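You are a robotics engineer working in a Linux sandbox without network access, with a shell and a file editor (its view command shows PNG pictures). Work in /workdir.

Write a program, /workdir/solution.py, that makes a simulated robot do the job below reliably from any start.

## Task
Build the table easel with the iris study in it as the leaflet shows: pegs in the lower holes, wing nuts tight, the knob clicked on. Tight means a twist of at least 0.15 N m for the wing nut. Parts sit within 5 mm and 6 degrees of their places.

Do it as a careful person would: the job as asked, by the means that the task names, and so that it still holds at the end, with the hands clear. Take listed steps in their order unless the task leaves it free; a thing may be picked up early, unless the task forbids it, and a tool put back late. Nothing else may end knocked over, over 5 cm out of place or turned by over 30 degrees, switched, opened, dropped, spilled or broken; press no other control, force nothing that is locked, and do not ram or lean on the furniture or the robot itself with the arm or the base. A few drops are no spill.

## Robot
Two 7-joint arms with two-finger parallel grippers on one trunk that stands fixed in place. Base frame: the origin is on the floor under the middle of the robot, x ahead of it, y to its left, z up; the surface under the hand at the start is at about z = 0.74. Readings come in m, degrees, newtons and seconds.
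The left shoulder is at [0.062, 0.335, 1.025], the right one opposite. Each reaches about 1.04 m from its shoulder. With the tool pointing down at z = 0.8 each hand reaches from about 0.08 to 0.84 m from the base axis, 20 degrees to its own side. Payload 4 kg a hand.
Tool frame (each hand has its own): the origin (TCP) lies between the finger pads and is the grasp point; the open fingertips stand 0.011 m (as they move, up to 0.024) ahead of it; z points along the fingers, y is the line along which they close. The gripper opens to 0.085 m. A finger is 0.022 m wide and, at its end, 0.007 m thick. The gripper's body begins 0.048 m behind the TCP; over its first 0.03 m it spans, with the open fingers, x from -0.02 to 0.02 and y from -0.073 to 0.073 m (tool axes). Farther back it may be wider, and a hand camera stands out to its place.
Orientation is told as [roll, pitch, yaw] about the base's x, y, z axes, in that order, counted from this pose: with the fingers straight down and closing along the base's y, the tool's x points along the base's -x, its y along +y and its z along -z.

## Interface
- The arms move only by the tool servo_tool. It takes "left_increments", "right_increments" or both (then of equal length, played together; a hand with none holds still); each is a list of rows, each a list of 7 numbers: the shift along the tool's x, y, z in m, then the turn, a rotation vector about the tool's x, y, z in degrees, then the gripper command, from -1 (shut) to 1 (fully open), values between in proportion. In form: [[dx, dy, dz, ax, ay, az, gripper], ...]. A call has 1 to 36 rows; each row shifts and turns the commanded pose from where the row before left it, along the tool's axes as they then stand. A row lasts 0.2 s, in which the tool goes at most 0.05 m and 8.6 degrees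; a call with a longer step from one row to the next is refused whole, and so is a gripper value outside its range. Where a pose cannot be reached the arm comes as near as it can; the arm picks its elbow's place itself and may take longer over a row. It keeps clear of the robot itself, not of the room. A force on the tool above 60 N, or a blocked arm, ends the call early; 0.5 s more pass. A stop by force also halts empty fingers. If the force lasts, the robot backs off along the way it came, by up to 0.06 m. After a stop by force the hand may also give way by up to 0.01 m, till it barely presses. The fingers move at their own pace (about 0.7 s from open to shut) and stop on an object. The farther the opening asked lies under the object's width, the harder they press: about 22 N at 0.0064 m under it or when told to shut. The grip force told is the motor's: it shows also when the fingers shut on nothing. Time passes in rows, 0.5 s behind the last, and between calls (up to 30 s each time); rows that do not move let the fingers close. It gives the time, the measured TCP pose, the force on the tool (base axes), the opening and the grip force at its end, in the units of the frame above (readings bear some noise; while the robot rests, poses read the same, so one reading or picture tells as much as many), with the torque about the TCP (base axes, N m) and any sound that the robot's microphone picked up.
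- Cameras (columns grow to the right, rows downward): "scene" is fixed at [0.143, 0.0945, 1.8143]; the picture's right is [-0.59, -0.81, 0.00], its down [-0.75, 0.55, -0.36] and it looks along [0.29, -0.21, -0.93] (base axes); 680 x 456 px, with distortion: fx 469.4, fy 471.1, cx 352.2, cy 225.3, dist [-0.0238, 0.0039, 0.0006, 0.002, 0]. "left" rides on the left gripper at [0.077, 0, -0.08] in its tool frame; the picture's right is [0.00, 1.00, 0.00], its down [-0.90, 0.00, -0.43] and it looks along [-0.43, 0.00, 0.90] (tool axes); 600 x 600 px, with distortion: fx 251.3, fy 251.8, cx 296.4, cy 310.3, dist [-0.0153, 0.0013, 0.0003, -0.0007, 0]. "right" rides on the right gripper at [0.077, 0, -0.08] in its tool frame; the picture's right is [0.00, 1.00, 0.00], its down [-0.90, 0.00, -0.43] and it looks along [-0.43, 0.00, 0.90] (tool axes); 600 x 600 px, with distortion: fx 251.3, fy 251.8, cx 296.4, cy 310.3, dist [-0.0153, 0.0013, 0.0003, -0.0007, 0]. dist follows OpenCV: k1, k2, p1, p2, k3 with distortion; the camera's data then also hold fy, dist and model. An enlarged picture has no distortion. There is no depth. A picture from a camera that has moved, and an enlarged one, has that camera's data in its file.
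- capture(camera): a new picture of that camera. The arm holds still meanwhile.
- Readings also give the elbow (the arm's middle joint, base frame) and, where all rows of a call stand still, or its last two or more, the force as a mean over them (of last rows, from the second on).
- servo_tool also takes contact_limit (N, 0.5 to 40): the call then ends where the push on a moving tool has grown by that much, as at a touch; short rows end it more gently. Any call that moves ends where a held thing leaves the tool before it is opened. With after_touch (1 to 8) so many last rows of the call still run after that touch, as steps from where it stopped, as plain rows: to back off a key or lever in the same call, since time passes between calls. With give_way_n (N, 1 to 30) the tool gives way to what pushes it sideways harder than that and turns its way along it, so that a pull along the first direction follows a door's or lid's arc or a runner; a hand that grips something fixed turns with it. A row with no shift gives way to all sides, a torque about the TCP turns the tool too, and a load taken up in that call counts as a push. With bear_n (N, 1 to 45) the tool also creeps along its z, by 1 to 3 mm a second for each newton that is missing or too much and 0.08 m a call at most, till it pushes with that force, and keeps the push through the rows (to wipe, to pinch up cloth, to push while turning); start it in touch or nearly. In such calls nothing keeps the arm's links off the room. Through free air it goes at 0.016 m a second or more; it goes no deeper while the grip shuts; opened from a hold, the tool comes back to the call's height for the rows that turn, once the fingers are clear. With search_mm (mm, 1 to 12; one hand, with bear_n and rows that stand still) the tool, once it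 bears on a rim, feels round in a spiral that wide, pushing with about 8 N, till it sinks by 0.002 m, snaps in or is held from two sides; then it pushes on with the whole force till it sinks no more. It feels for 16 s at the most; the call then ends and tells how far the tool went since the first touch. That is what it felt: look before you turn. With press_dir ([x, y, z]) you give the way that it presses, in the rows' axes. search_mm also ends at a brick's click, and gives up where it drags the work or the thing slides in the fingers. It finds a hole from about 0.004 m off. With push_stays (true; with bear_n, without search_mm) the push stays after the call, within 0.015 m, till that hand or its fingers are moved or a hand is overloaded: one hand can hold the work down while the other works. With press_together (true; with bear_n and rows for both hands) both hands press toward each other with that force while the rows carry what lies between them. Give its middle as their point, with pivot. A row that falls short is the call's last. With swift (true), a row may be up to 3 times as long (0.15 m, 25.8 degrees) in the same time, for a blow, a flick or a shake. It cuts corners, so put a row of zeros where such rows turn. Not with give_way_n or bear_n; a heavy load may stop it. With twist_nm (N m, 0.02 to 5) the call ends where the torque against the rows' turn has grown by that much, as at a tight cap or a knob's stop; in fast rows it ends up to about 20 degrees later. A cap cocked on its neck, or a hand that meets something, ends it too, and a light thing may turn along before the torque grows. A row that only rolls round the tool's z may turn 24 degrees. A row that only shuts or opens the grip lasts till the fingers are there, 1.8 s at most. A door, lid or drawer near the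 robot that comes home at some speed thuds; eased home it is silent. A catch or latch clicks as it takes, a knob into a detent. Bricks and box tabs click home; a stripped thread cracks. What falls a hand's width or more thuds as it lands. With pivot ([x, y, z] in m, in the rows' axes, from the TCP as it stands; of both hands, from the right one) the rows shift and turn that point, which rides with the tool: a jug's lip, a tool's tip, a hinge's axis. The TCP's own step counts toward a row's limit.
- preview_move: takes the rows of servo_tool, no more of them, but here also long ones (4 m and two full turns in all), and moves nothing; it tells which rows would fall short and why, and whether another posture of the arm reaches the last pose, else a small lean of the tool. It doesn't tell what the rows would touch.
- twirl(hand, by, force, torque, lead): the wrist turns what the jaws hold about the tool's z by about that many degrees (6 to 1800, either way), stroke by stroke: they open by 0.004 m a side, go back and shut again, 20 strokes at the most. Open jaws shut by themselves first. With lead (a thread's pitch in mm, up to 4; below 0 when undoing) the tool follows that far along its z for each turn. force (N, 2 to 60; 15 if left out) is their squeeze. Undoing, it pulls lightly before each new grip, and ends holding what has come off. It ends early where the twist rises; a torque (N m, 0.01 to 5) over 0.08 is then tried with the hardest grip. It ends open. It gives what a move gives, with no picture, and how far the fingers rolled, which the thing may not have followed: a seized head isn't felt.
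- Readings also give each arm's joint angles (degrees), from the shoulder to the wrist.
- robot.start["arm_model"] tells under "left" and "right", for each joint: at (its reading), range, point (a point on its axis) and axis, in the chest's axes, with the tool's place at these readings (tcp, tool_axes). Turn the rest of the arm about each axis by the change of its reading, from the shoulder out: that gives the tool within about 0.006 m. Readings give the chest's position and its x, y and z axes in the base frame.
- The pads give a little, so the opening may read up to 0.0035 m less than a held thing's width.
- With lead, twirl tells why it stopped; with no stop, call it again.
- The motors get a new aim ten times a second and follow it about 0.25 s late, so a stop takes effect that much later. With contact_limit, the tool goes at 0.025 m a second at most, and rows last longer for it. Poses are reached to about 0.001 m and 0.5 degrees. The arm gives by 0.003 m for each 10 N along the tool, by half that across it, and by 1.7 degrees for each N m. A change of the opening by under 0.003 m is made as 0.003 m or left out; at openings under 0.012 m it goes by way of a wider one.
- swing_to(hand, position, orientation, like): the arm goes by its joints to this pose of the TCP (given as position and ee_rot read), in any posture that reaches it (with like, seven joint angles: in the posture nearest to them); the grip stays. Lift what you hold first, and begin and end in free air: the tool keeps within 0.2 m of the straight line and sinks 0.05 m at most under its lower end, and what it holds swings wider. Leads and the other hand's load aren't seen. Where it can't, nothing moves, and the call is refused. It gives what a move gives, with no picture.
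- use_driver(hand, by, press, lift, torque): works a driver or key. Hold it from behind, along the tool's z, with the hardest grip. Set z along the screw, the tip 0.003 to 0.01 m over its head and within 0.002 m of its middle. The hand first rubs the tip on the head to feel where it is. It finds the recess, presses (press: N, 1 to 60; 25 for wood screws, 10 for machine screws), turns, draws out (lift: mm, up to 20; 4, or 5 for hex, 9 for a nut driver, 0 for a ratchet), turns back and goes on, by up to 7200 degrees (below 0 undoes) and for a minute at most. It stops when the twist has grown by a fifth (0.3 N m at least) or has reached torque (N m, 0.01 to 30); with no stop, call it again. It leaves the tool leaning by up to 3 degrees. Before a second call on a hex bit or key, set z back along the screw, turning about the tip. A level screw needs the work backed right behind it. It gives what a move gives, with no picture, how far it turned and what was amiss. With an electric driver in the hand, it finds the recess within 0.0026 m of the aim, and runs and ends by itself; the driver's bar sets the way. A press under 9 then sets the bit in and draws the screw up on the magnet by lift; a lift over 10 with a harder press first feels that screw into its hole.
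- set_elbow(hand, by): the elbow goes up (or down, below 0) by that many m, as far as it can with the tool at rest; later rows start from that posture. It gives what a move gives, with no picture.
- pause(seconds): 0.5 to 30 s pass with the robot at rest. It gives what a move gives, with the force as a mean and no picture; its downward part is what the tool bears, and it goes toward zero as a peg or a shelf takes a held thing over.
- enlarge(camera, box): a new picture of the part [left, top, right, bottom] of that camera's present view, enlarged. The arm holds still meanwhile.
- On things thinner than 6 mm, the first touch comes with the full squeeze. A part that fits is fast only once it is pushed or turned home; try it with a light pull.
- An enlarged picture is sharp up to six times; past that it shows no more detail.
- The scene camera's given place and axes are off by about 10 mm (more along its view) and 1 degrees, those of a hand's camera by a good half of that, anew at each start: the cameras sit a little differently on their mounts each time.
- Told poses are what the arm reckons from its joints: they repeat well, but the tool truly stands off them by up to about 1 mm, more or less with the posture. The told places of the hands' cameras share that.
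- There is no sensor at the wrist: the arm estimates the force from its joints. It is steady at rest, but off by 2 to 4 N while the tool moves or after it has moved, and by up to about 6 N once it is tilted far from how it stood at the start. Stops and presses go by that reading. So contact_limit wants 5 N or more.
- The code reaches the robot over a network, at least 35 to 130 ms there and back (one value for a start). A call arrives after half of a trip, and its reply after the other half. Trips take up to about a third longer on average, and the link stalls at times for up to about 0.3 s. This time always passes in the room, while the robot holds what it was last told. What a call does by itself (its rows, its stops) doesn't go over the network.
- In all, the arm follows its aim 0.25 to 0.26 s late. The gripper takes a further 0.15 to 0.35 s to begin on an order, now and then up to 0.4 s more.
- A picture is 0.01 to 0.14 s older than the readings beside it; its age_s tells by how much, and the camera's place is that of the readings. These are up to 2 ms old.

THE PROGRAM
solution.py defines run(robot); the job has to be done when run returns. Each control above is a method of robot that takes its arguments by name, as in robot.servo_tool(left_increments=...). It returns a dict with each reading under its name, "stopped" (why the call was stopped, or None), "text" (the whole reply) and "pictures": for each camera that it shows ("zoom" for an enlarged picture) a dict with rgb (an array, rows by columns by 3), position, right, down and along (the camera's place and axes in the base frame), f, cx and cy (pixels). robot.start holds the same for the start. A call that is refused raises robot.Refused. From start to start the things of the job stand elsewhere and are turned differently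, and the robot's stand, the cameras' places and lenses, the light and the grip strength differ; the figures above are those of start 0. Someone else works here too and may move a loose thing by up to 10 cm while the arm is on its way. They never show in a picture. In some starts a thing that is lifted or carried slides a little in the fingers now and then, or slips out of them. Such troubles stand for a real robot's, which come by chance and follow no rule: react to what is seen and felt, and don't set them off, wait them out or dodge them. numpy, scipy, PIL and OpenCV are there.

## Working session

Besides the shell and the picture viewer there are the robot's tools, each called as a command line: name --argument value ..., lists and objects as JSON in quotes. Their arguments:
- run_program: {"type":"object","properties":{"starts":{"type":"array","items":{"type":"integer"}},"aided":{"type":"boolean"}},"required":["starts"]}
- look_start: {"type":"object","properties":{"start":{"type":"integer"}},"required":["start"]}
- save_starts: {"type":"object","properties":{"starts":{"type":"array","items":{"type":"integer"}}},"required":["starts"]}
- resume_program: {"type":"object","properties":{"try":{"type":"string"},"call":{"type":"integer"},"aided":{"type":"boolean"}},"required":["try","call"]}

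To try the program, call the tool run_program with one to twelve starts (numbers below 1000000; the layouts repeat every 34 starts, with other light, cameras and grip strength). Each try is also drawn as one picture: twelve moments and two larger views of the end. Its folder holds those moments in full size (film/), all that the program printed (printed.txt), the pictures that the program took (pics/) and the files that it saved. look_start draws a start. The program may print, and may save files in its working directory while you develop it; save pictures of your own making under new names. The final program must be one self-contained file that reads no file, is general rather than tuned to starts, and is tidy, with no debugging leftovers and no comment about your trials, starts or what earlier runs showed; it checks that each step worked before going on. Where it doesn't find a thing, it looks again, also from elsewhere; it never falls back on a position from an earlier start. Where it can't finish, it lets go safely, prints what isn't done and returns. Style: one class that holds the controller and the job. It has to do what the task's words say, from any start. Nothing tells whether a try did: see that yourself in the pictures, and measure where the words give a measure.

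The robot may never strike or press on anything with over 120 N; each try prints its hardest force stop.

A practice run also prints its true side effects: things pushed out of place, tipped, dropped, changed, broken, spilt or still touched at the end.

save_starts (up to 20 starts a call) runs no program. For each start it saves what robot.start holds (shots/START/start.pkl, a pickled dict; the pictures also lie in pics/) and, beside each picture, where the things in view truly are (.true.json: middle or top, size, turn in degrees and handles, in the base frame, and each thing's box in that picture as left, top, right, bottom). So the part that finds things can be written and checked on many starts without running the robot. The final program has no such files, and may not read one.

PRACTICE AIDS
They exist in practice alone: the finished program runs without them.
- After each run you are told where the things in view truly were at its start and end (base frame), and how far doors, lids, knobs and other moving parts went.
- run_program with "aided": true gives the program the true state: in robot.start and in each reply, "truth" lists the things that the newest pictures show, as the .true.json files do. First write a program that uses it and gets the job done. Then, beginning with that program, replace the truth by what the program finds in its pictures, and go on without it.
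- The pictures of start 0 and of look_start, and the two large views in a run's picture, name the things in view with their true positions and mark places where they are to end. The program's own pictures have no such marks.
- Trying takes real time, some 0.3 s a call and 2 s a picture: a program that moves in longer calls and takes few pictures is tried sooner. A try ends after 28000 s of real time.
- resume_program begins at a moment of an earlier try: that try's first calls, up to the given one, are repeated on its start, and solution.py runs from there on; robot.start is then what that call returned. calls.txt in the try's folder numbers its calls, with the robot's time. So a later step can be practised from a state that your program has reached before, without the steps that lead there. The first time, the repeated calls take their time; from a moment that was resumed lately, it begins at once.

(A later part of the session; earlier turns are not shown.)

run_program --starts '[3,8,11,4]' --aided true

```text
start 3: the program ran to its end; ended at 6142 s after 4904 calls; force stops 0; side effects: none; picture: runs/042_start3/film.png
truly, at the start (base frame, m): weighted easel sole middle [0.62, 0.009, 0.754], turned -45.0 degrees; easel foot middle [0.474, 0.099, 0.766], turned -46.0 degrees; easel upright middle [0.473, 0.171, 0.749], turned -45.0 degrees; ledge peg middle [0.512, -0.106, 0.747], turned -30.0 degrees; easel foot middle [0.725, -0.106, 0.766], turned -45.0 degrees; easel upright middle [0.792, -0.154, 0.749], turned -45.0 degrees; ledge peg middle [0.552, -0.143, 0.747], turned -10.0 degrees; picture ledge middle [0.927, -0.237, 0.748], turned -71.0 degrees; top rail middle [0.696, -0.307, 0.746], turned 104.0 degrees; easel mast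 middle [0.415, 0.191, 0.752], turned -142.0 degrees; iris study middle [0.625, 0.108, 0.819], turned -59.0 degrees; picture clamp middle [0.572, -0.061, 0.749], turned -12.0 degrees; brush trough middle [0.366, 0.221, 0.748], turned 45.0 degrees; wing nut middle [0.387, -0.028, 0.746], turned 91.0 degrees; wing nut middle [0.736, 0.032, 0.746], turned -103.0 degrees; mast knob middle [0.291, 0.081, 0.748], turned -103.0 degrees
truly, at the end (base frame, m): weighted easel sole middle [0.51, 0.025, 0.754], turned -60.0 degrees; easel foot middle [0.541, -0.038, 0.766], turned -60.0 degrees; easel upright middle [0.475, 0.085, 0.852], turned -62.0 degrees; ledge peg middle [0.464, 0.079, 0.809], turned -58.0 degrees; easel foot middle [0.471, 0.083, 0.766], turned -61.0 degrees; easel upright middle [0.545, -0.036, 0.853], turned -60.0 degrees; ledge peg middle [0.534, -0.042, 0.809], turned -58.0 degrees; picture ledge middle [0.501, 0.019, 0.824], turned -60.0 degrees; top rail middle [0.511, 0.024, 0.936], turned 120.0 degrees; easel mast middle [0.415, 0.191, 0.752], turned -142.0 degrees; iris study middle [0.625, 0.108, 0.819], turned -59.0 degrees; picture clamp middle [0.62, -0.1, 0.749], turned -40.0 degrees; brush trough middle [0.453, -0.008, 0.768], turned 120.0 degrees; wing nut middle [0.475, 0.085, 0.951], turned 176.0 degrees; wing nut middle [0.62, -0.201, 0.746], turned -20.0 degrees; mast knob middle [0.291, 0.081, 0.748], turned -103.0 degrees
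1  0.4  5.7]
[6087 #4859]   look nut mark 0.87 True share 0.9 scores [22, 22, 48, -3] up [-0.31  0.95  0.  ] moved [ 0.95 -0.45] 0.18 true [-0.3   0.24 -0.5 ]
[6087 #4859] PLAN 11 nut right stage 7.89 w 9 (0.585,-0.177,0.771) tilt 12 dir -20 camup -0.2 | (0.617,-0.194,0.771) tilt 30 dir -20 camup -0.5 cpu 0.13
[6089 #4861]   look nut mark 0.88 True share 0.83 scores [40, -6, -28, -1] up [-0.31  0.95  0.  ] moved [-0.64  1.37] 0.63 true [ 0.25 -1.1  -0.5 ]
[6089 #4862]   verify scene (nut 0.00), mast 0.90, study 0.80, (clamp 0.00), knob 0.93
[6098 #4868]   hold True 141 0.66 slid [-0.11 -0.27 -0.62] [-0.06 -1.62 -0.18] true [ 1.69 -1.38 -0.35]
[6104 #4873]   look nut mark 0.76 True share 0.69 scores [0, 29, -6, -26] up [ 0.31  0.95 -0.  ] moved [-1.79  0.72] 0.72 true [ 1.17 -1.7  -0.5 ]
[6104 #4873] PLAN 11 nut right stage 7.98 w 9 (0.618,-0.194,0.771) tilt 12 dir 161 camup 0.2 | (0.586,-0.178,0.771) tilt 30 dir 160 camup 0.5 cpu 0.13
[6106 #4875]   look nut mark 0.92 True share 0.9 scores [39, 36, 2, -5] up [ 0.31  0.95 -0.  ] moved [ 0.57 -1.08] 0.25 true [ 0.56 -0.61 -0.5 ]
[6106 #4876]   verify scene (nut 0.00), mast 0.93, study 0.82, clamp 0.85, knob 0.91
[6114 #4882]   hold True 85 0.79 slid [-1.9  -0.56  0.73] [ 0.07 -1.03 -0.18] true [0.05 0.53 1.2 ]
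[6120 #4887]   look nut mark 0.88 True share 0.9 scores [22, 22, 44, -5] up [-0.31  0.95  0.  ] moved [ 0.69 -0.34] 1.17 true [ 0.1   0.15 -0.5 ]
[6120 #4887] PLAN 11 nut right stage 7.88 w 9 (0.584,-0.177,0.771) tilt 12 dir -21 camup -0.2 | (0.617,-0.194,0.771) tilt 30 dir -20 camup -0.5 cpu 0.13
[6122 #4889]   look nut mark 0.87 True share 0.81 scores [38, -1, -28, 0] up [-0.31  0.95  0.  ] moved [-0.82  1.24] 0.43 true [ 0.86 -1.07 -0.5 ]
[6122 #4890]   verify scene (nut 0.00), mast 0.90, study 0.79, (clamp 0.00), knob 0.93
[6130 #4896]   hold True 131 0.7 slid [-0.42 -0.26 -0.5 ] [ 0.1  -1.69 -0.05] true [ 1.62 -1.92  0.23]
[6136 #4901]   look nut mark 0.8 True share 0.74 scores [0, 34, -7, -19] up [0.31 0.95 0.  ] moved [-1.86  0.96] 0.76 true [ 1.44 -1.96 -0.5 ]
[6136 #4901] PLAN 11 nut right stage 7.97 w 9 (0.617,-0.194,0.771) tilt 12 dir 159 camup 0.2 | (0.586,-0.178,0.771) tilt 30 dir 160 camup 0.5 cpu 0.12
[6139 #4903]   look nut mark 0.86 True share 0.79 scores [36, 39, 4, 0] up [-0.  1. -0.] moved [ 1.23 -1.37] 0.03 true [ 0.21 -0.59 -0.5 ]
With 11 parts in place: the nut lies otherwise than it seemed.
Not done: nut, mast, study, clamp, knob.
[6142 #4904] END cpu 477.9 wall 10228.53 MB 596

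start 8: the program ran to its end; ended at 1815 s after 1268 calls; force stops 0; side effects: none; picture: runs/042_start8/film.png
truly, at the start (base frame, m): weighted easel sole middle [0.711, 0.06, 0.754], turned -44.0 degrees; easel foot middle [0.628, 0.179, 0.766], turned -49.0 degrees; easel upright middle [0.526, 0.157, 0.749], turned -49.0 degrees; ledge peg middle [0.569, -0.062, 0.747], turned -33.0 degrees; easel foot middle [0.891, -0.021, 0.766], turned -45.0 degrees; easel upright middle [0.859, 0.007, 0.749], turned -47.0 degrees; ledge peg middle [0.709, -0.107, 0.747], turned -67.0 degrees; picture ledge middle [1.022, -0.202, 0.748], turned -60.0 degrees; top rail middle [0.784, -0.229, 0.746], turned 130.0 degrees; easel mast middle [0.513, 0.206, 0.752], turned -135.0 degrees; iris study middle [0.753, 0.126, 0.819], turned -49.0 degrees; picture clamp middle [0.482, 0.016, 0.749], turned 117.0 degrees; brush trough middle [0.51, 0.275, 0.748], turned 49.0 degrees; wing nut middle [0.422, 0.056, 0.746], turned 89.0 degrees; wing nut middle [0.632, -0.006, 0.746], turned 154.0 degrees; mast knob middle [0.623, -0.113, 0.748], turned 73.0 degrees
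truly, at the end (base frame, m): weighted easel sole middle [0.758, 0.125, 0.754], turned 166.0 degrees; easel foot middle [0.688, 0.137, 0.766], turned -14.0 degrees; easel upright middle [0.69, 0.141, 0.852], turned -14.0 degrees; ledge peg middle [0.631, -0.073, 0.747], turned -22.0 degrees; easel foot middle [0.825, 0.103, 0.766], turned -14.0 degrees; easel upright middle [0.826, 0.107, 0.852], turned 76.0 degrees; ledge peg middle [0.687, 0.13, 0.809], turned -11.0 degrees; picture ledge middle [1.022, -0.202, 0.748], turned -60.0 degrees; top rail middle [0.784, -0.229, 0.746], turned 130.0 degrees; easel mast middle [0.513, 0.206, 0.752], turned -135.0 degrees; iris study middle [0.784, 0.185, 0.819], turned -48.0 degrees; picture clamp middle [0.819, -0.139, 0.749], turned 140.0 degrees; brush trough middle [0.51, 0.275, 0.748], turned 49.0 degrees; wing nut middle [0.422, 0.056, 0.746], turned 89.0 degrees; wing nut middle [0.681, 0.239, 0.749], turned 100.0 degrees; mast knob middle [0.623, -0.113, 0.748], turned 73.0 degrees
[1629 #1219]   easel 252 0.69 [-0.22  0.62 -2.72]
[1629 #1219]   meas drive off [  0.33 -20.72   0.46] [ 0.13  0.24 -2.59] part [63.    0.84] mates [82.    0.74] F [ 1.3  2.4 -1.3]
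With 6 parts in place: the peg does not go into its seat.
[1634 #1223]   hold True 108 0.68 slid [-0.23  0.09  0.17] [-0.03 -0.16 -0.09] true [-2.53  1.19 -1.19]
[1640 #1228]   look peg mark 0.85 True share 0.92 scores [38] up [0. 1. 0.] moved [1.69 0.98] 0.25 true [-2.94 -0.12  0.  ]
[1640 #1228] REVIEW
[1654 #1234]   easel 938 0.69 [ 0.51  0.85 -0.33 13.64]
[1654 #1234]   seated True peg [26.    0.69] [-0.11 -0.99 -0.52] [-0.  0.  0.] true [-3.07 -1.39 -0.05]
[1654 #1234] PLAN shove peg right -0.53 (0.545,-0.059,0.766) tilt 0 dir 0 camup 0.0 (0.575,-0.059,0.766) tilt 0 dir 0 camup 0.0
[1693 #1237]   look peg mark 0.86 True share 0.93 scores [35] up [0. 1. 0.] moved [-0.05  0.49] 0.11 true [-2.88 -0.61  0.  ]
[1704 #1242]   LOSE peg shove
[1704 #1243]   detect right 0.72 [('peg', [0.596, -0.063, 0.747])] cpu 0.58
[1704 #1243] PLAN shove peg right -0.53 (0.563,-0.063,0.766) tilt 0 dir 0 camup 0.0 (0.593,-0.063,0.766) tilt 0 dir 0 camup 0.0
[1735 #1245]   look peg mark 0.86 True share 0.88 scores [33] up [0. 1. 0.] moved [0.37 0.24] 0.1 true [-3.63 -0.8   0.  ]
[1735 #1245]   verify right 
[1746 #1250]   LOSE peg shove
[1746 #1251]   detect right 0.72 [('peg', [0.616, -0.068, 0.747])] cpu 0.57
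[1746 #1251] PLAN shove peg right -0.53 (0.583,-0.068,0.766) tilt 0 dir 0 camup 0.0 (0.613,-0.068,0.766) tilt 0 dir 0 camup 0.0
[1777 #1253]   look peg mark 0.89 True share 0.91 scores [35] up [0. 1. 0.] moved [-0.43 -0.22] 0.02 true [-3.35 -0.42  0.  ]
[1777 #1253]   verify right 
[1788 #1258]   LOSE peg shove
[1788 #1259]   detect right 0.72 [('peg', [0.634, -0.073, 0.747])] cpu 0.52
[1788 #1259]   LOSE peg disbelieve
With 6 parts in place: there is no way to bring the peg to its seat.
[1788 #1260]   detect right 0.72 [('peg', [0.634, -0.073, 0.747])] cpu 0.57
[1788 #1260]   LOSE peg disbelieve
With 6 parts in place: there is no way to bring the peg to its seat.
[1788 #1261]   detect right 0.72 [] cpu 0.49
[1801 #1263]   detect scene 0.72 [] cpu 0.57
[1808 #1267]   detect right 0.72 [] cpu 0.7
[1808 #1267]   detect right 0.66 [('peg', [0.634, -0.073, 0.747])] cpu 0.61
[1808 #1267]   LOSE peg disbelieve
With 6 parts in place: there is no way to bring the peg to its seat.
Not done: peg, trough, ledge, rail, nut, nut, mast, study, clamp, knob.
[1815 #1268] END cpu 394.57 wall 2893.95 MB 592

start 11: the program ran to its end; ended at 1322 s after 653 calls; force stops 0; side effects: none; picture: runs/042_start11/film.png
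truly, at the start (base frame, m): weighted easel sole middle [0.698, 0.013, 0.754], turned -38.0 degrees; easel foot middle [0.564, 0.106, 0.766], turned -39.0 degrees; easel upright middle [0.605, 0.221, 0.749], turned -44.0 degrees; ledge peg middle [0.505, 0.128, 0.747], turned -59.0 degrees; easel foot middle [0.701, -0.108, 0.766], turned 46.0 degrees; easel upright middle [0.855, -0.168, 0.749], turned -46.0 degrees; ledge peg middle [0.638, -0.125, 0.747], turned -77.0 degrees; picture ledge middle [0.952, -0.222, 0.748], turned 29.0 degrees; top rail middle [0.739, -0.247, 0.746], turned -51.0 degrees; easel mast middle [0.512, 0.202, 0.752], turned -134.0 degrees; iris study middle [0.701, 0.185, 0.819], turned -42.0 degrees; picture clamp middle [0.431, 0.038, 0.749], turned -139.0 degrees; brush trough middle [0.447, 0.215, 0.748], turned 44.0 degrees; wing nut middle [0.562, -0.071, 0.746], turned -104.0 degrees; wing nut middle [0.784, 0.173, 0.746], turned 72.0 degrees; mast knob middle [0.554, 0.018, 0.748], turned 170.0 degrees
truly, at the end (base frame, m): weighted easel sole middle [0.535, 0.0, 0.754], turned -45.0 degrees; easel foot middle [0.581, -0.053, 0.766], turned -45.0 degrees; easel upright middle [0.585, -0.049, 0.852], turned -45.0 degrees; easel foot middle [0.482, 0.046, 0.766], turned -46.0 degrees; easel upright middle [0.486, 0.049, 0.852], turned -47.0 degrees; picture ledge middle [0.527, -0.008, 0.824], turned -45.0 degrees; top rail middle [0.536, 0.0, 0.936], turned -45.0 degrees; easel mast middle [0.512, 0.202, 0.752], turned -134.0 degrees; iris study middle [0.701, 0.185, 0.819], turned -42.0 degrees; picture clamp middle [0.62, -0.18, 0.749], turned 180.0 degrees; brush trough middle [0.488, -0.046, 0.768], turned -45.0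 degrees; wing nut middle [0.485, 0.049, 0.951], turned -179.0 degrees; wing nut middle [0.823, 0.166, 0.746], turned 71.0 degrees; mast knob middle [0.4, 0.04, 0.748], turned -116.0 degrees
   detect scene 0.66 [] cpu 0.26
[1194 #589]   detect scene 0.66 [] cpu 0.1
[1194 #590]   detect scene 0.66 [] cpu 0.17
[1203 #592]   detect right 0.66 [] cpu 0.9
[1211 #595]   detect left 0.66 [] cpu 0.24
[1214 #597]   detect left 0.66 [] cpu 0.13
[1223 #600]   detect right 0.66 [] cpu 0.35
[1229 #603]   detect left 0.66 [] cpu 0.48
[1236 #606]   detect right 0.66 [] cpu 0.24
[1239 #608]   detect right 0.66 [] cpu 0.09
[1242 #610]   detect right 0.66 [] cpu 0.18
With 11 parts in place: the nut is not to be found.
[1242 #611]   detect right 0.72 [] cpu 0.18
[1246 #613]   detect scene 0.72 [('nut', [0.822, 0.166, 0.746])] cpu 0.84
[1246 #613]   LOSE nut disbelieve
With 11 parts in place: there is no way to bring the nut to its seat.
[1246 #614]   detect scene 0.72 [('nut', [0.823, 0.166, 0.746])] cpu 0.9
[1246 #614]   LOSE nut disbelieve
With 11 parts in place: there is no way to bring the nut to its seat.
[1246 #615]   detect scene 0.72 [] cpu 0.81
[1252 #617]     swing 2 left [-13.  54. -38.  54.  20.  63.  47.] -> [ 13.  46.  21.  51. -30.  73. -24.] 
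[1258 #620]   detect left 0.72 [] cpu 0.96
[1258 #620]   detect left 0.72 [] cpu 0.86
[1258 #620]     swing 2 left [ 13.  47.  18.  58. -30.  64. -21.] -> [-80.  13. -80.  90.  13.  88. 115.] 
[1267 #622]   detect scene 0.66 [] cpu 0.94
[1267 #623]   detect scene 0.66 [] cpu 0.94
[1267 #624]   detect scene 0.66 [] cpu 0.93
[1267 #625]   detect scene 0.66 [] cpu 0.38
[1267 #626]   detect scene 0.66 [] cpu 0.47
[1267 #627]   detect scene 0.66 [] cpu 0.33
[1267 #628]   detect scene 0.66 [] cpu 0.09
[1267 #629]   detect scene 0.66 [] cpu 0.15
[1277 #631]   detect right 0.66 [] cpu 0.91
[1286 #634]   detect left 0.66 [] cpu 0.19
[1290 #636]   detect left 0.66 [] cpu 0.15
[1298 #639]   detect right 0.66 [] cpu 0.37
[1304 #642]   detect left 0.66 [] cpu 0.45
[1312 #645]   detect right 0.66 [] cpu 0.2
[1314 #647]   detect right 0.66 [] cpu 0.1
[1316 #649]   detect right 0.66 [] cpu 0.19
With 11 parts in place: the nut is not to be found.
[1316 #650]   detect right 0.72 [] cpu 0.19
[1321 #652]   detect scene 0.72 [('nut', [0.823, 0.166, 0.746])] cpu 0.9
[1321 #652]   LOSE nut disbelieve
With 11 parts in place: there is no way to bring the nut to its seat.
[1321 #653]   detect scene 0.72 [('nut', [0.823, 0.166, 0.746])] cpu 0.93
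[1321 #653]   LOSE nut disbelieve
With 11 parts in place: there is no way to bring the nut to its seat.
Not done: nut, mast, study, clamp, knob.
[1321 #653] END cpu 353.8 wall 1828.64 MB 659

start 4: the program ran to its end; ended at 2570 s after 1910 calls; force stops 0; side effects: none; picture: runs/042_start4/film.png
truly, at the start (base frame, m): weighted easel sole middle [0.577, -0.008, 0.754], turned -48.0 degrees; easel foot middle [0.502, 0.127, 0.766], turned -49.0 degrees; easel upright middle [0.473, 0.171, 0.749], turned -45.0 degrees; ledge peg middle [0.552, -0.088, 0.747], turned -64.0 degrees; easel foot middle [0.726, -0.104, 0.766], turned -40.0 degrees; easel upright middle [0.824, -0.112, 0.749], turned -44.0 degrees; ledge peg middle [0.503, -0.164, 0.747], turned -44.0 degrees; picture ledge middle [0.894, -0.225, 0.748], turned 143.0 degrees; top rail middle [0.746, -0.32, 0.746], turned 133.0 degrees; easel mast middle [0.434, 0.185, 0.752], turned -138.0 degrees; iris study middle [0.606, 0.097, 0.819], turned -65.0 degrees; picture clamp middle [0.464, -0.121, 0.749], turned -37.0 degrees; brush trough middle [0.39, 0.223, 0.748], turned 50.0 degrees; wing nut middle [0.73, 0.007, 0.746], turned 79.0 degrees; wing nut middle [0.435, 0.032, 0.746], turned -147.0 degrees; mast knob middle [0.58, 0.259, 0.748], turned -154.0 degrees
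truly, at the end (base frame, m): weighted easel sole middle [0.606, 0.006, 0.754], turned -63.0 degrees; easel foot middle [0.57, 0.066, 0.766], turned -63.0 degrees; easel upright middle [0.574, 0.068, 0.852], turned -65.0 degrees; easel foot middle [0.634, -0.058, 0.766], turned -64.0 degrees; easel upright middle [0.639, -0.056, 0.852], turned -65.0 degrees; ledge peg middle [0.622, -0.064, 0.808], turned -55.0 degrees; picture ledge middle [0.597, 0.001, 0.823], turned -62.0 degrees; top rail middle [0.608, 0.006, 0.936], turned 118.0 degrees; easel mast middle [0.607, 0.006, 0.876], turned -62.0 degrees; iris study middle [0.588, -0.001, 0.894], turned -62.0 degrees; picture clamp middle [0.597, 0.001, 0.971], turned -62.0 degrees; brush trough middle [0.548, -0.023, 0.768], turned 118.0 degrees; wing nut middle [0.639, -0.056, 0.951], turned 64.0 degrees; wing nut middle [0.574, 0.068, 0.951], turned 164.0 degrees; mast knob middle [0.608, 0.006, 1.004], turned -148.0 degrees
y as much [] []
[2538 #1888]     call servo_tool ['push', 'push'] F [-2.3  0.5  2.9] stopped in row 2 (left hand): the force on the tool changed by as much [] []
[2538 #1888]   push drive left 5.11 F [-2.3  0.5  2.9]
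[2538 #1889]   meas drive off [ 0.72 -0.02  2.52] [ 0.11 -0.22  0.1 ] part [59.    0.76] mates [19.    0.58] F [-2.3  0.5  2.9]
[2540 #1890]     TRUE ledge peg [ 69.  -17.2  67.5   5.5  82. ]
[2542 #1892]   seated True knob [47.    0.91] [0.34 0.94 0.87] [ 0.07 -0.33  0.51] true [-0.13  0.06  0.54]
[2543 #1894]   easel 568 0.73 [-0.07 -0.32  1.09 -1.48]
[2543 #1894]   above knob [60.   0.7] 257.41 [-0.24 -0.1   0.54 29.43] true [ 0.39 -0.03 -1.08]
[2551 #1899]     OFF ['advance', 'advance', 'click_on', 'run_through'] 4.09 0.22 F [-1.2 -0.5  7.2] [ 25.   52.3 -24.8  28.6  19.9 101.   38.2] time: 2551.3
[2553 #1900]     OFF ['advance', 'advance', 'click_on', 'run_through'] 5.59 0.33 F [-1.3 -0.7  8.4] [ 25.   52.3 -24.8  28.7  19.9 100.8  38.2] time: 2552.6
[2554 #1901]     OFF ['advance', 'advance', 'click_on', 'run_through'] 6.9 0.46 F [-1.7 -0.4 10.8] [ 24.9  52.2 -24.8  28.9  19.9 100.6  38.1] time: 2553.8
[2555 #1902]     OFF ['advance', 'advance', 'click_on', 'run_through'] 8.36 0.46 F [-1.2 -1.  11.8] [ 24.8  51.9 -24.8  29.5  19.8 100.2  38. ] time: 2554.9
[2556 #1903]     OFF ['advance', 'advance', 'click_on', 'run_through'] 9.78 0.59 F [-1.1 -0.8 14.5] [ 24.8  51.9 -24.8  29.5  19.9 100.1  38. ] time: 2556.1
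[2557 #1904]     TRUE ledge peg [-70.1 -18.6  67.4  -2.3  80. ]
[2557 #1904]     OFF ['advance', 'advance', 'click_on', 'run_through'] 11.16 0.68 F [-0.5 -1.4 14.9] [ 24.7  51.7 -24.8  30.   19.8  99.8  37.9] time: 2557.3
[2558 #1905]     OFF ['advance', 'advance', 'click_on', 'run_through'] 12.57 0.73 F [-0.7 -1.6 16.3] [ 24.7  51.7 -24.8  30.   19.8  99.7  37.9] time: 2558.4
[2560 #1906]     call servo_tool ['advance', 'click_on', 'run_through'] F [-1.3 -0.6 18.5] None ['heard: snap'] []
[2560 #1906]     OFF ['advance', 'advance', 'click_on', 'run_through'] 13.18 0.83 F [-1.3 -0.6 18.5] [ 24.7  51.7 -24.8  30.3  19.8  99.4  37.8] time: 2559.6
[2562 #1909]   easel 592 0.75 [0.38 0.32 0.31 2.2 ]
[2562 #1909]   above knob [59.    0.78] 257.55 [ 0.85  0.02  0.13 -7.98] true [ 0.5   0.9  -2.52]
[2562 #1909]     swing 2 left [ 27.  54. -24.  19.  20. 108.  40.] -> [-80.  13. -80.  90.  13.  88. 115.] 
[2570 #1910]     TRUE picture ledge [ -0.6 -10.   82.    0.6   0. ]
The easel is built.
[2570 #1910] END cpu 223.41 wall 4213.43 MB 597
```

```bash
cd /workdir; for s in 3 8 11 4; do echo "=== $s"; grep -E "^With|PLAN|site|^Not|^The" runs/042_start$s/printed.txt | cut -c1-150 | awk 'NR<=62' ; done | cut -c1-130 | sed -e 's/camup//g' -e 's/ cpu.*//' | head -150
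```

```text
=== 3
[37 #19] site [0.51 0.03] -60.0 done 0
[37 #19] PLAN 0 foot left stage 0.74 w 30 (0.473,0.099,0.778) tilt 0 dir -136  0.0 | (0.721,0.139,0.778) tilt 0 dir -50 
[92 #34] PLAN 0 clamp right stage 0.6 w 47 (0.578,-0.062,0.763) tilt 0 dir 168  0.0 | (0.625,-0.104,0.763) tilt 0 dir 140 cam
[117 #49] PLAN 0 sole right seat 0.8 w 50 (0.627,0.003,0.765) tilt 15 dir 135  0.3 | (0.515,0.017,0.765) tilt 15 dir 120 camu
[136 #63] PLAN 1 foot right seat 0.54 w 30 (0.712,-0.119,0.797) tilt 0 dir -135  -0.0 | (0.454,0.074,0.797) tilt 0 dir -150 c
[163 #84] PLAN 2 foot left seat 0.79 w 30 (0.715,0.146,0.797) tilt 0 dir -50  0.0 | (0.546,-0.034,0.797) tilt 0 dir 94  
[203 #112] PLAN 3 upright left seat 1.93 w 18 (0.482,0.182,0.769) tilt 30 dir -135  0.5 | (0.458,0.075,0.867) tilt 60 dir 30 
[231 #133] PLAN 4 upright right stage 3.87 w 18 (0.787,-0.157,0.768) tilt 15 dir 45  0.3 | (0.722,-0.064,0.768) tilt 15 dir 1
[260 #149] PLAN 4 upright left seat 2.4 w 18 (0.715,-0.047,0.769) tilt 30 dir -70  0.5 | (0.527,-0.046,0.866) tilt 60 dir 30 
[301 #177] PLAN 5 peg left seat 2.46 w 14 (0.502,-0.120,0.768) tilt 15 dir 58  -0.3 | (0.455,0.061,0.829) tilt 33 dir 92 camu
[329 #202] PLAN 6 peg right seat 2.13 w 14 (0.548,-0.161,0.768) tilt 15 dir 80  0.3 | (0.525,-0.060,0.829) tilt 33 dir 92 cam
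[372 #234] PLAN 7 trough left seat 1.16 w 34 (0.375,0.231,0.765) tilt 0 dir -135  0.0 | (0.444,0.004,0.785) tilt 0 dir 145 ca
[414 #262] PLAN 8 ledge right stage 6.66 w 41 (0.888,-0.172,0.776) tilt 30 dir 18  0.5 | (0.785,-0.028,0.776) tilt 30 dir -30
[443 #278] PLAN 8 ledge right seat 2.55 w 58 (0.715,-0.177,0.764) tilt 30 dir 60  -0.5 | (0.544,-0.058,0.841) tilt 30 dir 120
[480 #303] PLAN 9 rail right seat 1.0 w 28 (0.691,-0.293,0.766) tilt 0 dir -76  0.0 | (0.502,0.037,0.956) tilt 0 dir -172 cam
[514 #330] PLAN 10 nut right stage 2.33 w 34 (0.390,-0.027,0.764) tilt 0 dir -144  -0.0 | (0.544,-0.145,0.764) tilt 58 dir 13
[544 #345] PLAN 10 nut right seat 0.87 w 13 (0.539,-0.140,0.767) tilt 0 dir -138  -0.0 | (0.474,0.086,0.975) tilt 0 dir 61 ca
[692 #413] PLAN 11 nut right stage 7.92 w 9 (0.739,0.026,0.771) tilt 30 dir 77  -0.5 | (0.703,-0.205,0.771) tilt 30 dir 80 ca
With 11 parts in place: the nut is not where it was.
[735 #437] PLAN 11 nut right stage 7.9 w 9 (0.704,-0.197,0.771) tilt 12 dir 79  0.2 | (0.661,-0.246,0.771) tilt 30 dir 60 cam
[753 #451] PLAN 11 nut right stage 7.89 w 9 (0.661,-0.245,0.771) tilt 12 dir -119  -0.2 | (0.697,-0.154,0.771) tilt 30 dir -2
[771 #465] PLAN 11 nut right stage 7.91 w 9 (0.706,-0.157,0.771) tilt 12 dir -21  -0.2 | (0.617,-0.194,0.771) tilt 30 dir -20
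[787 #479] PLAN 11 nut right stage 7.85 w 9 (0.625,-0.197,0.771) tilt 12 dir -22  -0.2 | (0.617,-0.194,0.771) tilt 30 dir -20
[803 #493] PLAN 11 nut right stage 7.97 w 9 (0.616,-0.195,0.771) tilt 12 dir 160  0.2 | (0.586,-0.178,0.771) tilt 30 dir 160 
[820 #507] PLAN 11 nut right stage 7.89 w 9 (0.584,-0.177,0.771) tilt 12 dir -21  -0.2 | (0.617,-0.194,0.771) tilt 30 dir -20
[837 #521] PLAN 11 nut right stage 7.86 w 9 (0.625,-0.197,0.771) tilt 12 dir -20  -0.2 | (0.617,-0.194,0.771) tilt 30 dir -20
[853 #535] PLAN 11 nut right stage 7.83 w 9 (0.625,-0.197,0.771) tilt 12 dir -24  -0.2 | (0.617,-0.194,0.771) tilt 30 dir -20
[869 #549] PLAN 11 nut right stage 7.97 w 9 (0.616,-0.194,0.771) tilt 12 dir 160  0.2 | (0.586,-0.178,0.771) tilt 30 dir 160 
[885 #563] PLAN 11 nut right stage 7.89 w 9 (0.584,-0.177,0.771) tilt 12 dir -20  -0.2 | (0.617,-0.194,0.771) tilt 30 dir -20
[902 #577] PLAN 11 nut right stage 7.98 w 9 (0.616,-0.193,0.771) tilt 12 dir 160  0.2 | (0.586,-0.178,0.771) tilt 30 dir 160 
[920 #591] PLAN 11 nut right stage 2.73 w 34 (0.571,-0.196,0.762) tilt 60 dir 69  0.9 | (0.555,-0.143,0.766) tilt 30 dir 170 
With 11 parts in place: the nut lies otherwise than it seemed.
[923 #593] PLAN 11 nut right stage 7.97 w 9 (0.575,-0.175,0.771) tilt 12 dir 160  0.2 | (0.666,-0.242,0.771) tilt 30 dir 120 
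[942 #607] PLAN 11 nut right stage 7.89 w 9 (0.664,-0.241,0.771) tilt 12 dir -60  -0.2 | (0.617,-0.194,0.771) tilt 30 dir -20
[960 #621] PLAN 11 nut right stage 7.97 w 9 (0.617,-0.194,0.771) tilt 12 dir 161  0.2 | (0.586,-0.178,0.771) tilt 30 dir 160 
[977 #635] PLAN 11 nut right stage 7.89 w 9 (0.584,-0.177,0.771) tilt 12 dir -20  -0.2 | (0.617,-0.194,0.771) tilt 30 dir -20
[993 #649] PLAN 11 nut right stage 7.84 w 9 (0.626,-0.197,0.771) tilt 12 dir -21  -0.2 | (0.617,-0.194,0.771) tilt 30 dir -20
[1010 #663] PLAN 11 nut right stage 7.97 w 9 (0.618,-0.195,0.771) tilt 12 dir 159  0.2 | (0.586,-0.178,0.771) tilt 30 dir 160
[1026 #677] PLAN 11 nut right stage 7.95 w 9 (0.576,-0.174,0.771) tilt 12 dir 161  0.2 | (0.586,-0.178,0.771) tilt 30 dir 160
[1042 #691] PLAN 11 nut right stage 7.95 w 9 (0.576,-0.174,0.771) tilt 12 dir 162  0.2 | (0.586,-0.178,0.771) tilt 30 dir 160
[1057 #705] PLAN 11 nut right stage 7.88 w 9 (0.585,-0.177,0.771) tilt 12 dir -21  -0.2 | (0.617,-0.194,0.771) tilt 30 dir -2
[1073 #719] PLAN 11 nut right stage 7.97 w 9 (0.617,-0.194,0.771) tilt 12 dir 160  0.2 | (0.586,-0.178,0.771) tilt 30 dir 160
[1090 #733] PLAN 11 nut right stage 7.9 w 9 (0.576,-0.174,0.771) tilt 12 dir 161  0.2 | (0.666,-0.242,0.771) tilt 30 dir 120 
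[1106 #747] PLAN 11 nut right stage 7.8 w 9 (0.660,-0.233,0.771) tilt 12 dir 120  0.2 | (0.666,-0.242,0.771) tilt 30 dir 120 
[1122 #761] PLAN 11 nut right stage 7.8 w 9 (0.661,-0.234,0.771) tilt 12 dir 120  0.2 | (0.666,-0.242,0.771) tilt 30 dir 120 
[1138 #775] PLAN 11 nut right stage 7.89 w 9 (0.665,-0.241,0.771) tilt 12 dir -60  -0.2 | (0.617,-0.194,0.771) tilt 30 dir -2
[1155 #789] PLAN 11 nut right stage 7.98 w 9 (0.617,-0.193,0.771) tilt 12 dir 161  0.2 | (0.586,-0.178,0.771) tilt 30 dir 160
[1172 #803] PLAN 11 nut right stage 7.89 w 9 (0.585,-0.177,0.771) tilt 12 dir -20  -0.2 | (0.617,-0.194,0.771) tilt 30 dir -2
[1188 #817] PLAN 11 nut right stage 7.98 w 9 (0.617,-0.194,0.771) tilt 12 dir 161  0.2 | (0.586,-0.178,0.771) tilt 30 dir 160
[1205 #831] PLAN 11 nut right stage 7.96 w 9 (0.577,-0.174,0.771) tilt 12 dir 162  0.2 | (0.586,-0.178,0.771) tilt 30 dir 160
[1220 #845] PLAN 11 nut right stage 7.89 w 9 (0.585,-0.177,0.771) tilt 12 dir -21  -0.2 | (0.617,-0.194,0.771) tilt 30 dir -2
[1237 #859] PLAN 11 nut right stage 7.83 w 9 (0.626,-0.197,0.771) tilt 12 dir -22  -0.2 | (0.617,-0.194,0.771) tilt 30 dir -2
[1253 #873] PLAN 11 nut right stage 7.97 w 9 (0.617,-0.194,0.771) tilt 12 dir 159  0.2 | (0.586,-0.178,0.771) tilt 30 dir 160
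[1270 #887] PLAN 11 nut right stage 7.9 w 9 (0.576,-0.174,0.771) tilt 12 dir 160  0.2 | (0.666,-0.242,0.771) tilt 30 dir 120 
[1286 #901] PLAN 11 nut right stage 7.88 w 9 (0.665,-0.242,0.771) tilt 12 dir -61  -0.2 | (0.617,-0.194,0.771) tilt 30 dir -2
[1303 #915] PLAN 11 nut right stage 7.98 w 9 (0.617,-0.194,0.771) tilt 12 dir 160  0.2 | (0.586,-0.178,0.771) tilt 30 dir 160
[1320 #929] PLAN 11 nut right stage 7.89 w 9 (0.585,-0.177,0.771) tilt 12 dir -20  -0.2 | (0.617,-0.194,0.771) tilt 30 dir -2
[1336 #943] PLAN 11 nut right stage 7.86 w 9 (0.625,-0.197,0.771) tilt 12 dir -20  -0.2 | (0.617,-0.194,0.771) tilt 30 dir -2
[1352 #957] PLAN 11 nut right stage 7.98 w 9 (0.617,-0.194,0.771) tilt 12 dir 161  0.2 | (0.586,-0.178,0.771) tilt 30 dir 160
[1369 #971] PLAN 11 nut right stage 7.89 w 9 (0.584,-0.177,0.771) tilt 12 dir -21  -0.2 | (0.617,-0.194,0.771) tilt 30 dir -2
[1386 #985] PLAN 11 nut right stage 7.98 w 9 (0.617,-0.194,0.771) tilt 12 dir 160  0.2 | (0.586,-0.178,0.771) tilt 30 dir 160
[1403 #999] PLAN 11 nut right stage 7.89 w 9 (0.585,-0.178,0.771) tilt 12 dir -20  -0.2 | (0.617,-0.194,0.771) tilt 30 dir -2
=== 8
[37 #19] site [0.56 0.1 ] -135.0 done 0
[37 #19] PLAN 0 foot left stage 0.71 w 72 (0.625,0.192,0.777) tilt 15 dir -49  0.3 | (0.714,0.252,0.777) tilt 15 dir -40 camu
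[91 #34] PLAN 0 upright left stage 3.44 w 18 (0.532,0.163,0.768) tilt 15 dir -138  -0.3 | (0.735,-0.054,0.768) tilt 15 dir -5
[114 #48] PLAN 0 clamp left stage 1.6 w 52 (0.483,0.016,0.762) tilt 0 dir 27  0.0 | (0.640,-0.060,0.762) tilt 0 dir 70  
[136 #62] PLAN 0 sole left stage 4.01 w 42 (0.685,0.082,0.789) tilt 30 dir 46  0.5 | (0.687,0.377,0.789) tilt 30 dir 90 
[159 #76] PLAN 0 sole left seat 0.76 w 50 (0.717,0.380,0.763) tilt 0 dir 0  0.0 | (0.557,0.097,0.763) tilt 0 dir 45  0.0
[181 #90] PLAN 1 foot left seat 0.64 w 72 (0.718,0.249,0.779) tilt 30 dir -40  -0.5 | (0.615,0.156,0.779) tilt 30 dir -135 ca
[212 #111] PLAN 2 foot right seat 3.06 w 30 (0.900,-0.013,0.798) tilt 45 dir 45  0.7 | (0.514,0.047,0.798) tilt 45 dir -45 ca
[263 #138] PLAN 3 upright left seat 2.05 w 18 (0.733,-0.049,0.769) tilt 30 dir -51  0.5 | (0.597,0.164,0.866) tilt 60 dir -45
[312 #161] PLAN 4 nut left stage 1.81 w 34 (0.636,0.002,0.766) tilt 30 dir -116  0.5 | (0.673,0.239,0.768) tilt 28 dir 10 cam
[350 #175] PLAN 4 clamp right stage 1.88 w 52 (0.639,-0.063,0.765) tilt 30 dir 70  0.5 | (0.817,-0.143,0.765) tilt 30 dir 50 
[385 #190] PLAN 4 peg right stage 2.96 w 14 (0.699,-0.109,0.768) tilt 15 dir 23  0.3 | (0.691,0.035,0.768) tilt 15 dir 30 cam
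[405 #204] PLAN 4 upright right stage 3.14 w 18 (0.843,-0.007,0.769) tilt 30 dir 43  0.5 | (0.688,-0.161,0.769) tilt 30 dir 1
With 4 parts in place: the upright is not where it was.
[408 #207] PLAN 4 upright right seat 2.18 w 18 (0.849,-0.006,0.767) tilt 45 dir 43  0.7 | (0.497,0.038,0.847) tilt 45 dir 45 
With 4 parts in place: the upright lies otherwise than it seemed.
[410 #209] PLAN 4 upright right stage 2.8 w 18 (0.845,-0.010,0.769) tilt 30 dir 43  0.5 | (0.696,-0.122,0.769) tilt 30 dir 80
[428 #223] PLAN 4 upright left seat 2.07 w 18 (0.702,-0.094,0.767) tilt 45 dir -100  0.7 | (0.497,0.038,0.859) tilt 45 dir 45
[462 #245] PLAN 5 peg left seat 2.53 w 14 (0.684,0.031,0.768) tilt 15 dir 30  -0.3 | (0.581,0.163,0.829) tilt 33 dir 17 
[508 #279] PLAN 6 peg left seat 2.65 w 14 (0.560,-0.076,0.768) tilt 15 dir 57  -0.3 | (0.483,0.063,0.828) tilt 34 dir 16 camu
With 6 parts in place: the peg does not go into its seat.
[627 #380] PLAN 6 peg left seat 2.54 w 14 (0.560,-0.076,0.768) tilt 15 dir 57  0.3 | (0.515,0.025,0.829) tilt 33 dir 31 
With 6 parts in place: the peg does not go into its seat.
[766 #488] PLAN 6 peg right seat 4.17 w 14 (0.561,-0.077,0.768) tilt 15 dir 57  -0.3 | (0.544,0.003,0.827) tilt 33 dir 41 cam
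With 6 parts in place: the peg does not go into its seat.
[892 #591] PLAN 6 peg right seat 6.44 w 14 (0.564,-0.077,0.768) tilt 15 dir 57  -0.3 | (0.594,-0.019,0.829) tilt 33 dir 56 ca
With 6 parts in place: the peg does not go into its seat.
[1016 #698] PLAN 6 peg right seat 3.27 w 14 (0.566,-0.077,0.768) tilt 15 dir 57  0.3 | (0.647,-0.029,0.829) tilt 33 dir 72 ca
With 6 parts in place: the peg does not go into its seat.
[1135 #808] PLAN 6 peg right seat 6.15 w 14 (0.567,-0.077,0.768) tilt 15 dir 58  0.3 | (0.701,-0.023,0.830) tilt 33 dir 88 ca
With 6 parts in place: a part is not where it was.
[1146 #814] PLAN 6 peg right seat 6.22 w 14 (0.567,-0.077,0.768) tilt 15 dir 58  0.3 | (0.701,-0.023,0.830) tilt 33 dir 88 ca
With 6 parts in place: the peg does not go into its seat.
[1270 #926] PLAN 6 peg left seat 7.65 w 14 (0.568,-0.077,0.768) tilt 15 dir 58  -0.3 | (0.738,0.013,0.830) tilt 33 dir -19 ca
With 6 parts in place: the peg does not go into its seat.
[1385 #1022] PLAN 6 peg left seat 10.52 w 14 (0.567,-0.074,0.768) tilt 15 dir 58  -0.3 | (0.760,0.031,0.828) tilt 33 dir -10 
With 6 parts in place: a part is not where it was.
[1402 #1029] PLAN 6 peg left seat 10.52 w 14 (0.567,-0.074,0.768) tilt 15 dir 58  -0.3 | (0.760,0.031,0.828) tilt 33 dir -10 
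With 6 parts in place: the peg does not go into its seat.
[1511 #1122] PLAN 6 peg right seat 12.05 w 14 (0.567,-0.073,0.768) tilt 15 dir 58  -0.3 | (0.772,0.040,0.828) tilt 33 dir -5 
With 6 parts in place: a part is not where it was.
[1530 #1128] PLAN 6 peg right seat 12.16 w 14 (0.570,-0.075,0.768) tilt 15 dir 58  -0.3 | (0.772,0.040,0.828) tilt 33 dir -5 
With 6 parts in place: the peg does not go into its seat.
[1654 #1234] PLAN shove peg right -0.53 (0.545,-0.059,0.766) tilt 0 dir 0  0.0 (0.575,-0.059,0.766) tilt 0 dir 0  0.0
[1704 #1243] PLAN shove peg right -0.53 (0.563,-0.063,0.766) tilt 0 dir 0  0.0 (0.593,-0.063,0.766) tilt 0 dir 0  0.0
[1746 #1251] PLAN shove peg right -0.53 (0.583,-0.068,0.766) tilt 0 dir 0  0.0 (0.613,-0.068,0.766) tilt 0 dir 0  0.0
With 6 parts in place: there is no way to bring the peg to its seat.
With 6 parts in place: there is no way to bring the peg to its seat.
With 6 parts in place: there is no way to bring the peg to its seat.
Not done: peg, trough, ledge, rail, nut, nut, mast, study, clamp, knob.
=== 11
[37 #19] site [0.54 0.  ] -45.0 done 0
[37 #19] PLAN 0 foot left stage 1.0 w 30 (0.564,0.108,0.780) tilt 30 dir -129  0.5 | (0.799,0.041,0.780) tilt 30 dir -50 camu
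[94 #34] PLAN 0 nut left stage 2.87 w 34 (0.545,-0.067,0.762) tilt 60 dir -14  0.9 | (0.385,0.065,0.766) tilt 30 dir 110 camu
[130 #49] PLAN 0 clamp right stage 1.04 w 52 (0.430,0.039,0.762) tilt 0 dir 131  0.0 | (0.620,-0.180,0.762) tilt 0 dir 90 cam
[158 #64] PLAN 0 knob right stage 2.21 w 22 (0.554,0.018,0.766) tilt 0 dir 96  0.0 | (0.400,0.040,0.766) tilt 0 dir 170 
[178 #78] PLAN 0 sole right seat 0.64 w 50 (0.695,0.015,0.766) tilt 30 dir -38  -0.5 | (0.533,0.002,0.766) tilt 30 dir -45 ca
[198 #92] PLAN 1 foot right seat 0.86 w 72 (0.699,-0.106,0.777) tilt 0 dir 46  0.0 | (0.486,0.050,0.777) tilt 0 dir -45 
[232 #120] PLAN 2 foot right seat 1.24 w 72 (0.794,0.040,0.779) tilt 30 dir 40  0.5 | (0.581,-0.046,0.779) tilt 30 dir -45 ca
[265 #142] PLAN 3 upright right stage 3.12 w 18 (0.847,-0.176,0.769) tilt 30 dir 44  -0.5 | (0.704,-0.070,0.769) tilt 30 dir 
[287 #156] PLAN 3 upright left seat 2.06 w 18 (0.706,-0.076,0.767) tilt 45 dir -70  0.7 | (0.472,0.038,0.836) tilt 45 dir 45 
[330 #178] PLAN 4 upright left stage 3.48 w 18 (0.602,0.219,0.768) tilt 15 dir 46  0.3 | (0.698,-0.056,0.768) tilt 15 dir -70
[359 #194] PLAN 4 upright right seat 2.55 w 18 (0.694,-0.044,0.767) tilt 45 dir 110  0.7 | (0.572,-0.062,0.835) tilt 45 dir 4
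[398 #216] PLAN 5 peg right seat 3.64 w 14 (0.620,-0.129,0.768) tilt 15 dir 12  0.3 | (0.457,0.037,0.829) tilt 33 dir -17 cam
[442 #247] PLAN 6 peg right stage 3.91 w 14 (0.502,0.127,0.766) tilt 0 dir -2  0.0 | (0.698,-0.081,0.766) tilt 0 dir 30 
[464 #261] PLAN 6 peg right seat 2.28 w 14 (0.684,-0.089,0.768) tilt 15 dir 30  0.3 | (0.571,-0.077,0.829) tilt 33 dir 107 ca
[500 #290] PLAN 7 trough left seat 1.01 w 34 (0.456,0.225,0.765) tilt 0 dir -136  -0.0 | (0.498,-0.057,0.785) tilt 0 dir -179
[544 #316] PLAN 8 ledge right seat 4.51 w 58 (0.873,-0.265,0.763) tilt 45 dir 29  0.7 | (0.463,0.057,0.840) tilt 45 dir -45 c
[593 #342] PLAN 9 rail right seat 1.1 w 28 (0.747,-0.257,0.766) tilt 0 dir 129  -0.0 | (0.544,-0.008,0.956) tilt 0 dir -27 ca
[631 #369] PLAN 10 nut left seat 1.03 w 13 (0.381,0.080,0.767) tilt 0 dir 0  0.0 | (0.486,0.050,0.976) tilt 0 dir 170  0
[794 #441] PLAN shove nut left 8.68 (0.768,0.210,0.766) tilt 30 dir -75  0.0 (0.783,0.184,0.766) tilt 30 dir -75  0.0
[862 #458] PLAN shove nut right 8.3 (0.767,0.131,0.765) tilt 40 dir 60  -0.0 (0.790,0.150,0.765) tilt 40 dir 60  -0.0
[915 #468] PLAN shove nut left 8.26 (0.771,0.187,0.765) tilt 40 dir -75  0.0 (0.801,0.187,0.765) tilt 40 dir -75  0.0
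With 11 parts in place: there is no way to bring the nut to its seat.
With 11 parts in place: there is no way to bring the nut to its seat.
With 11 parts in place: there is no way to bring the nut to its seat.
With 11 parts in place: the nut is not to be found.
With 11 parts in place: there is no way to bring the nut to its seat.
With 11 parts in place: there is no way to bring the nut to its seat.
With 11 parts in place: the nut is not to be found.
With 11 parts in place: there is no way to bring the nut to its seat.
With 11 parts in place: there is no way to bring the nut to its seat.
With 11 parts in place: the nut is not to be found.
With 11 parts in place: there is no way to bring the nut to its seat.
With 11 parts in place: there is no way to bring the nut to its seat.
With 11 parts in place: the nut is not to be found.
```

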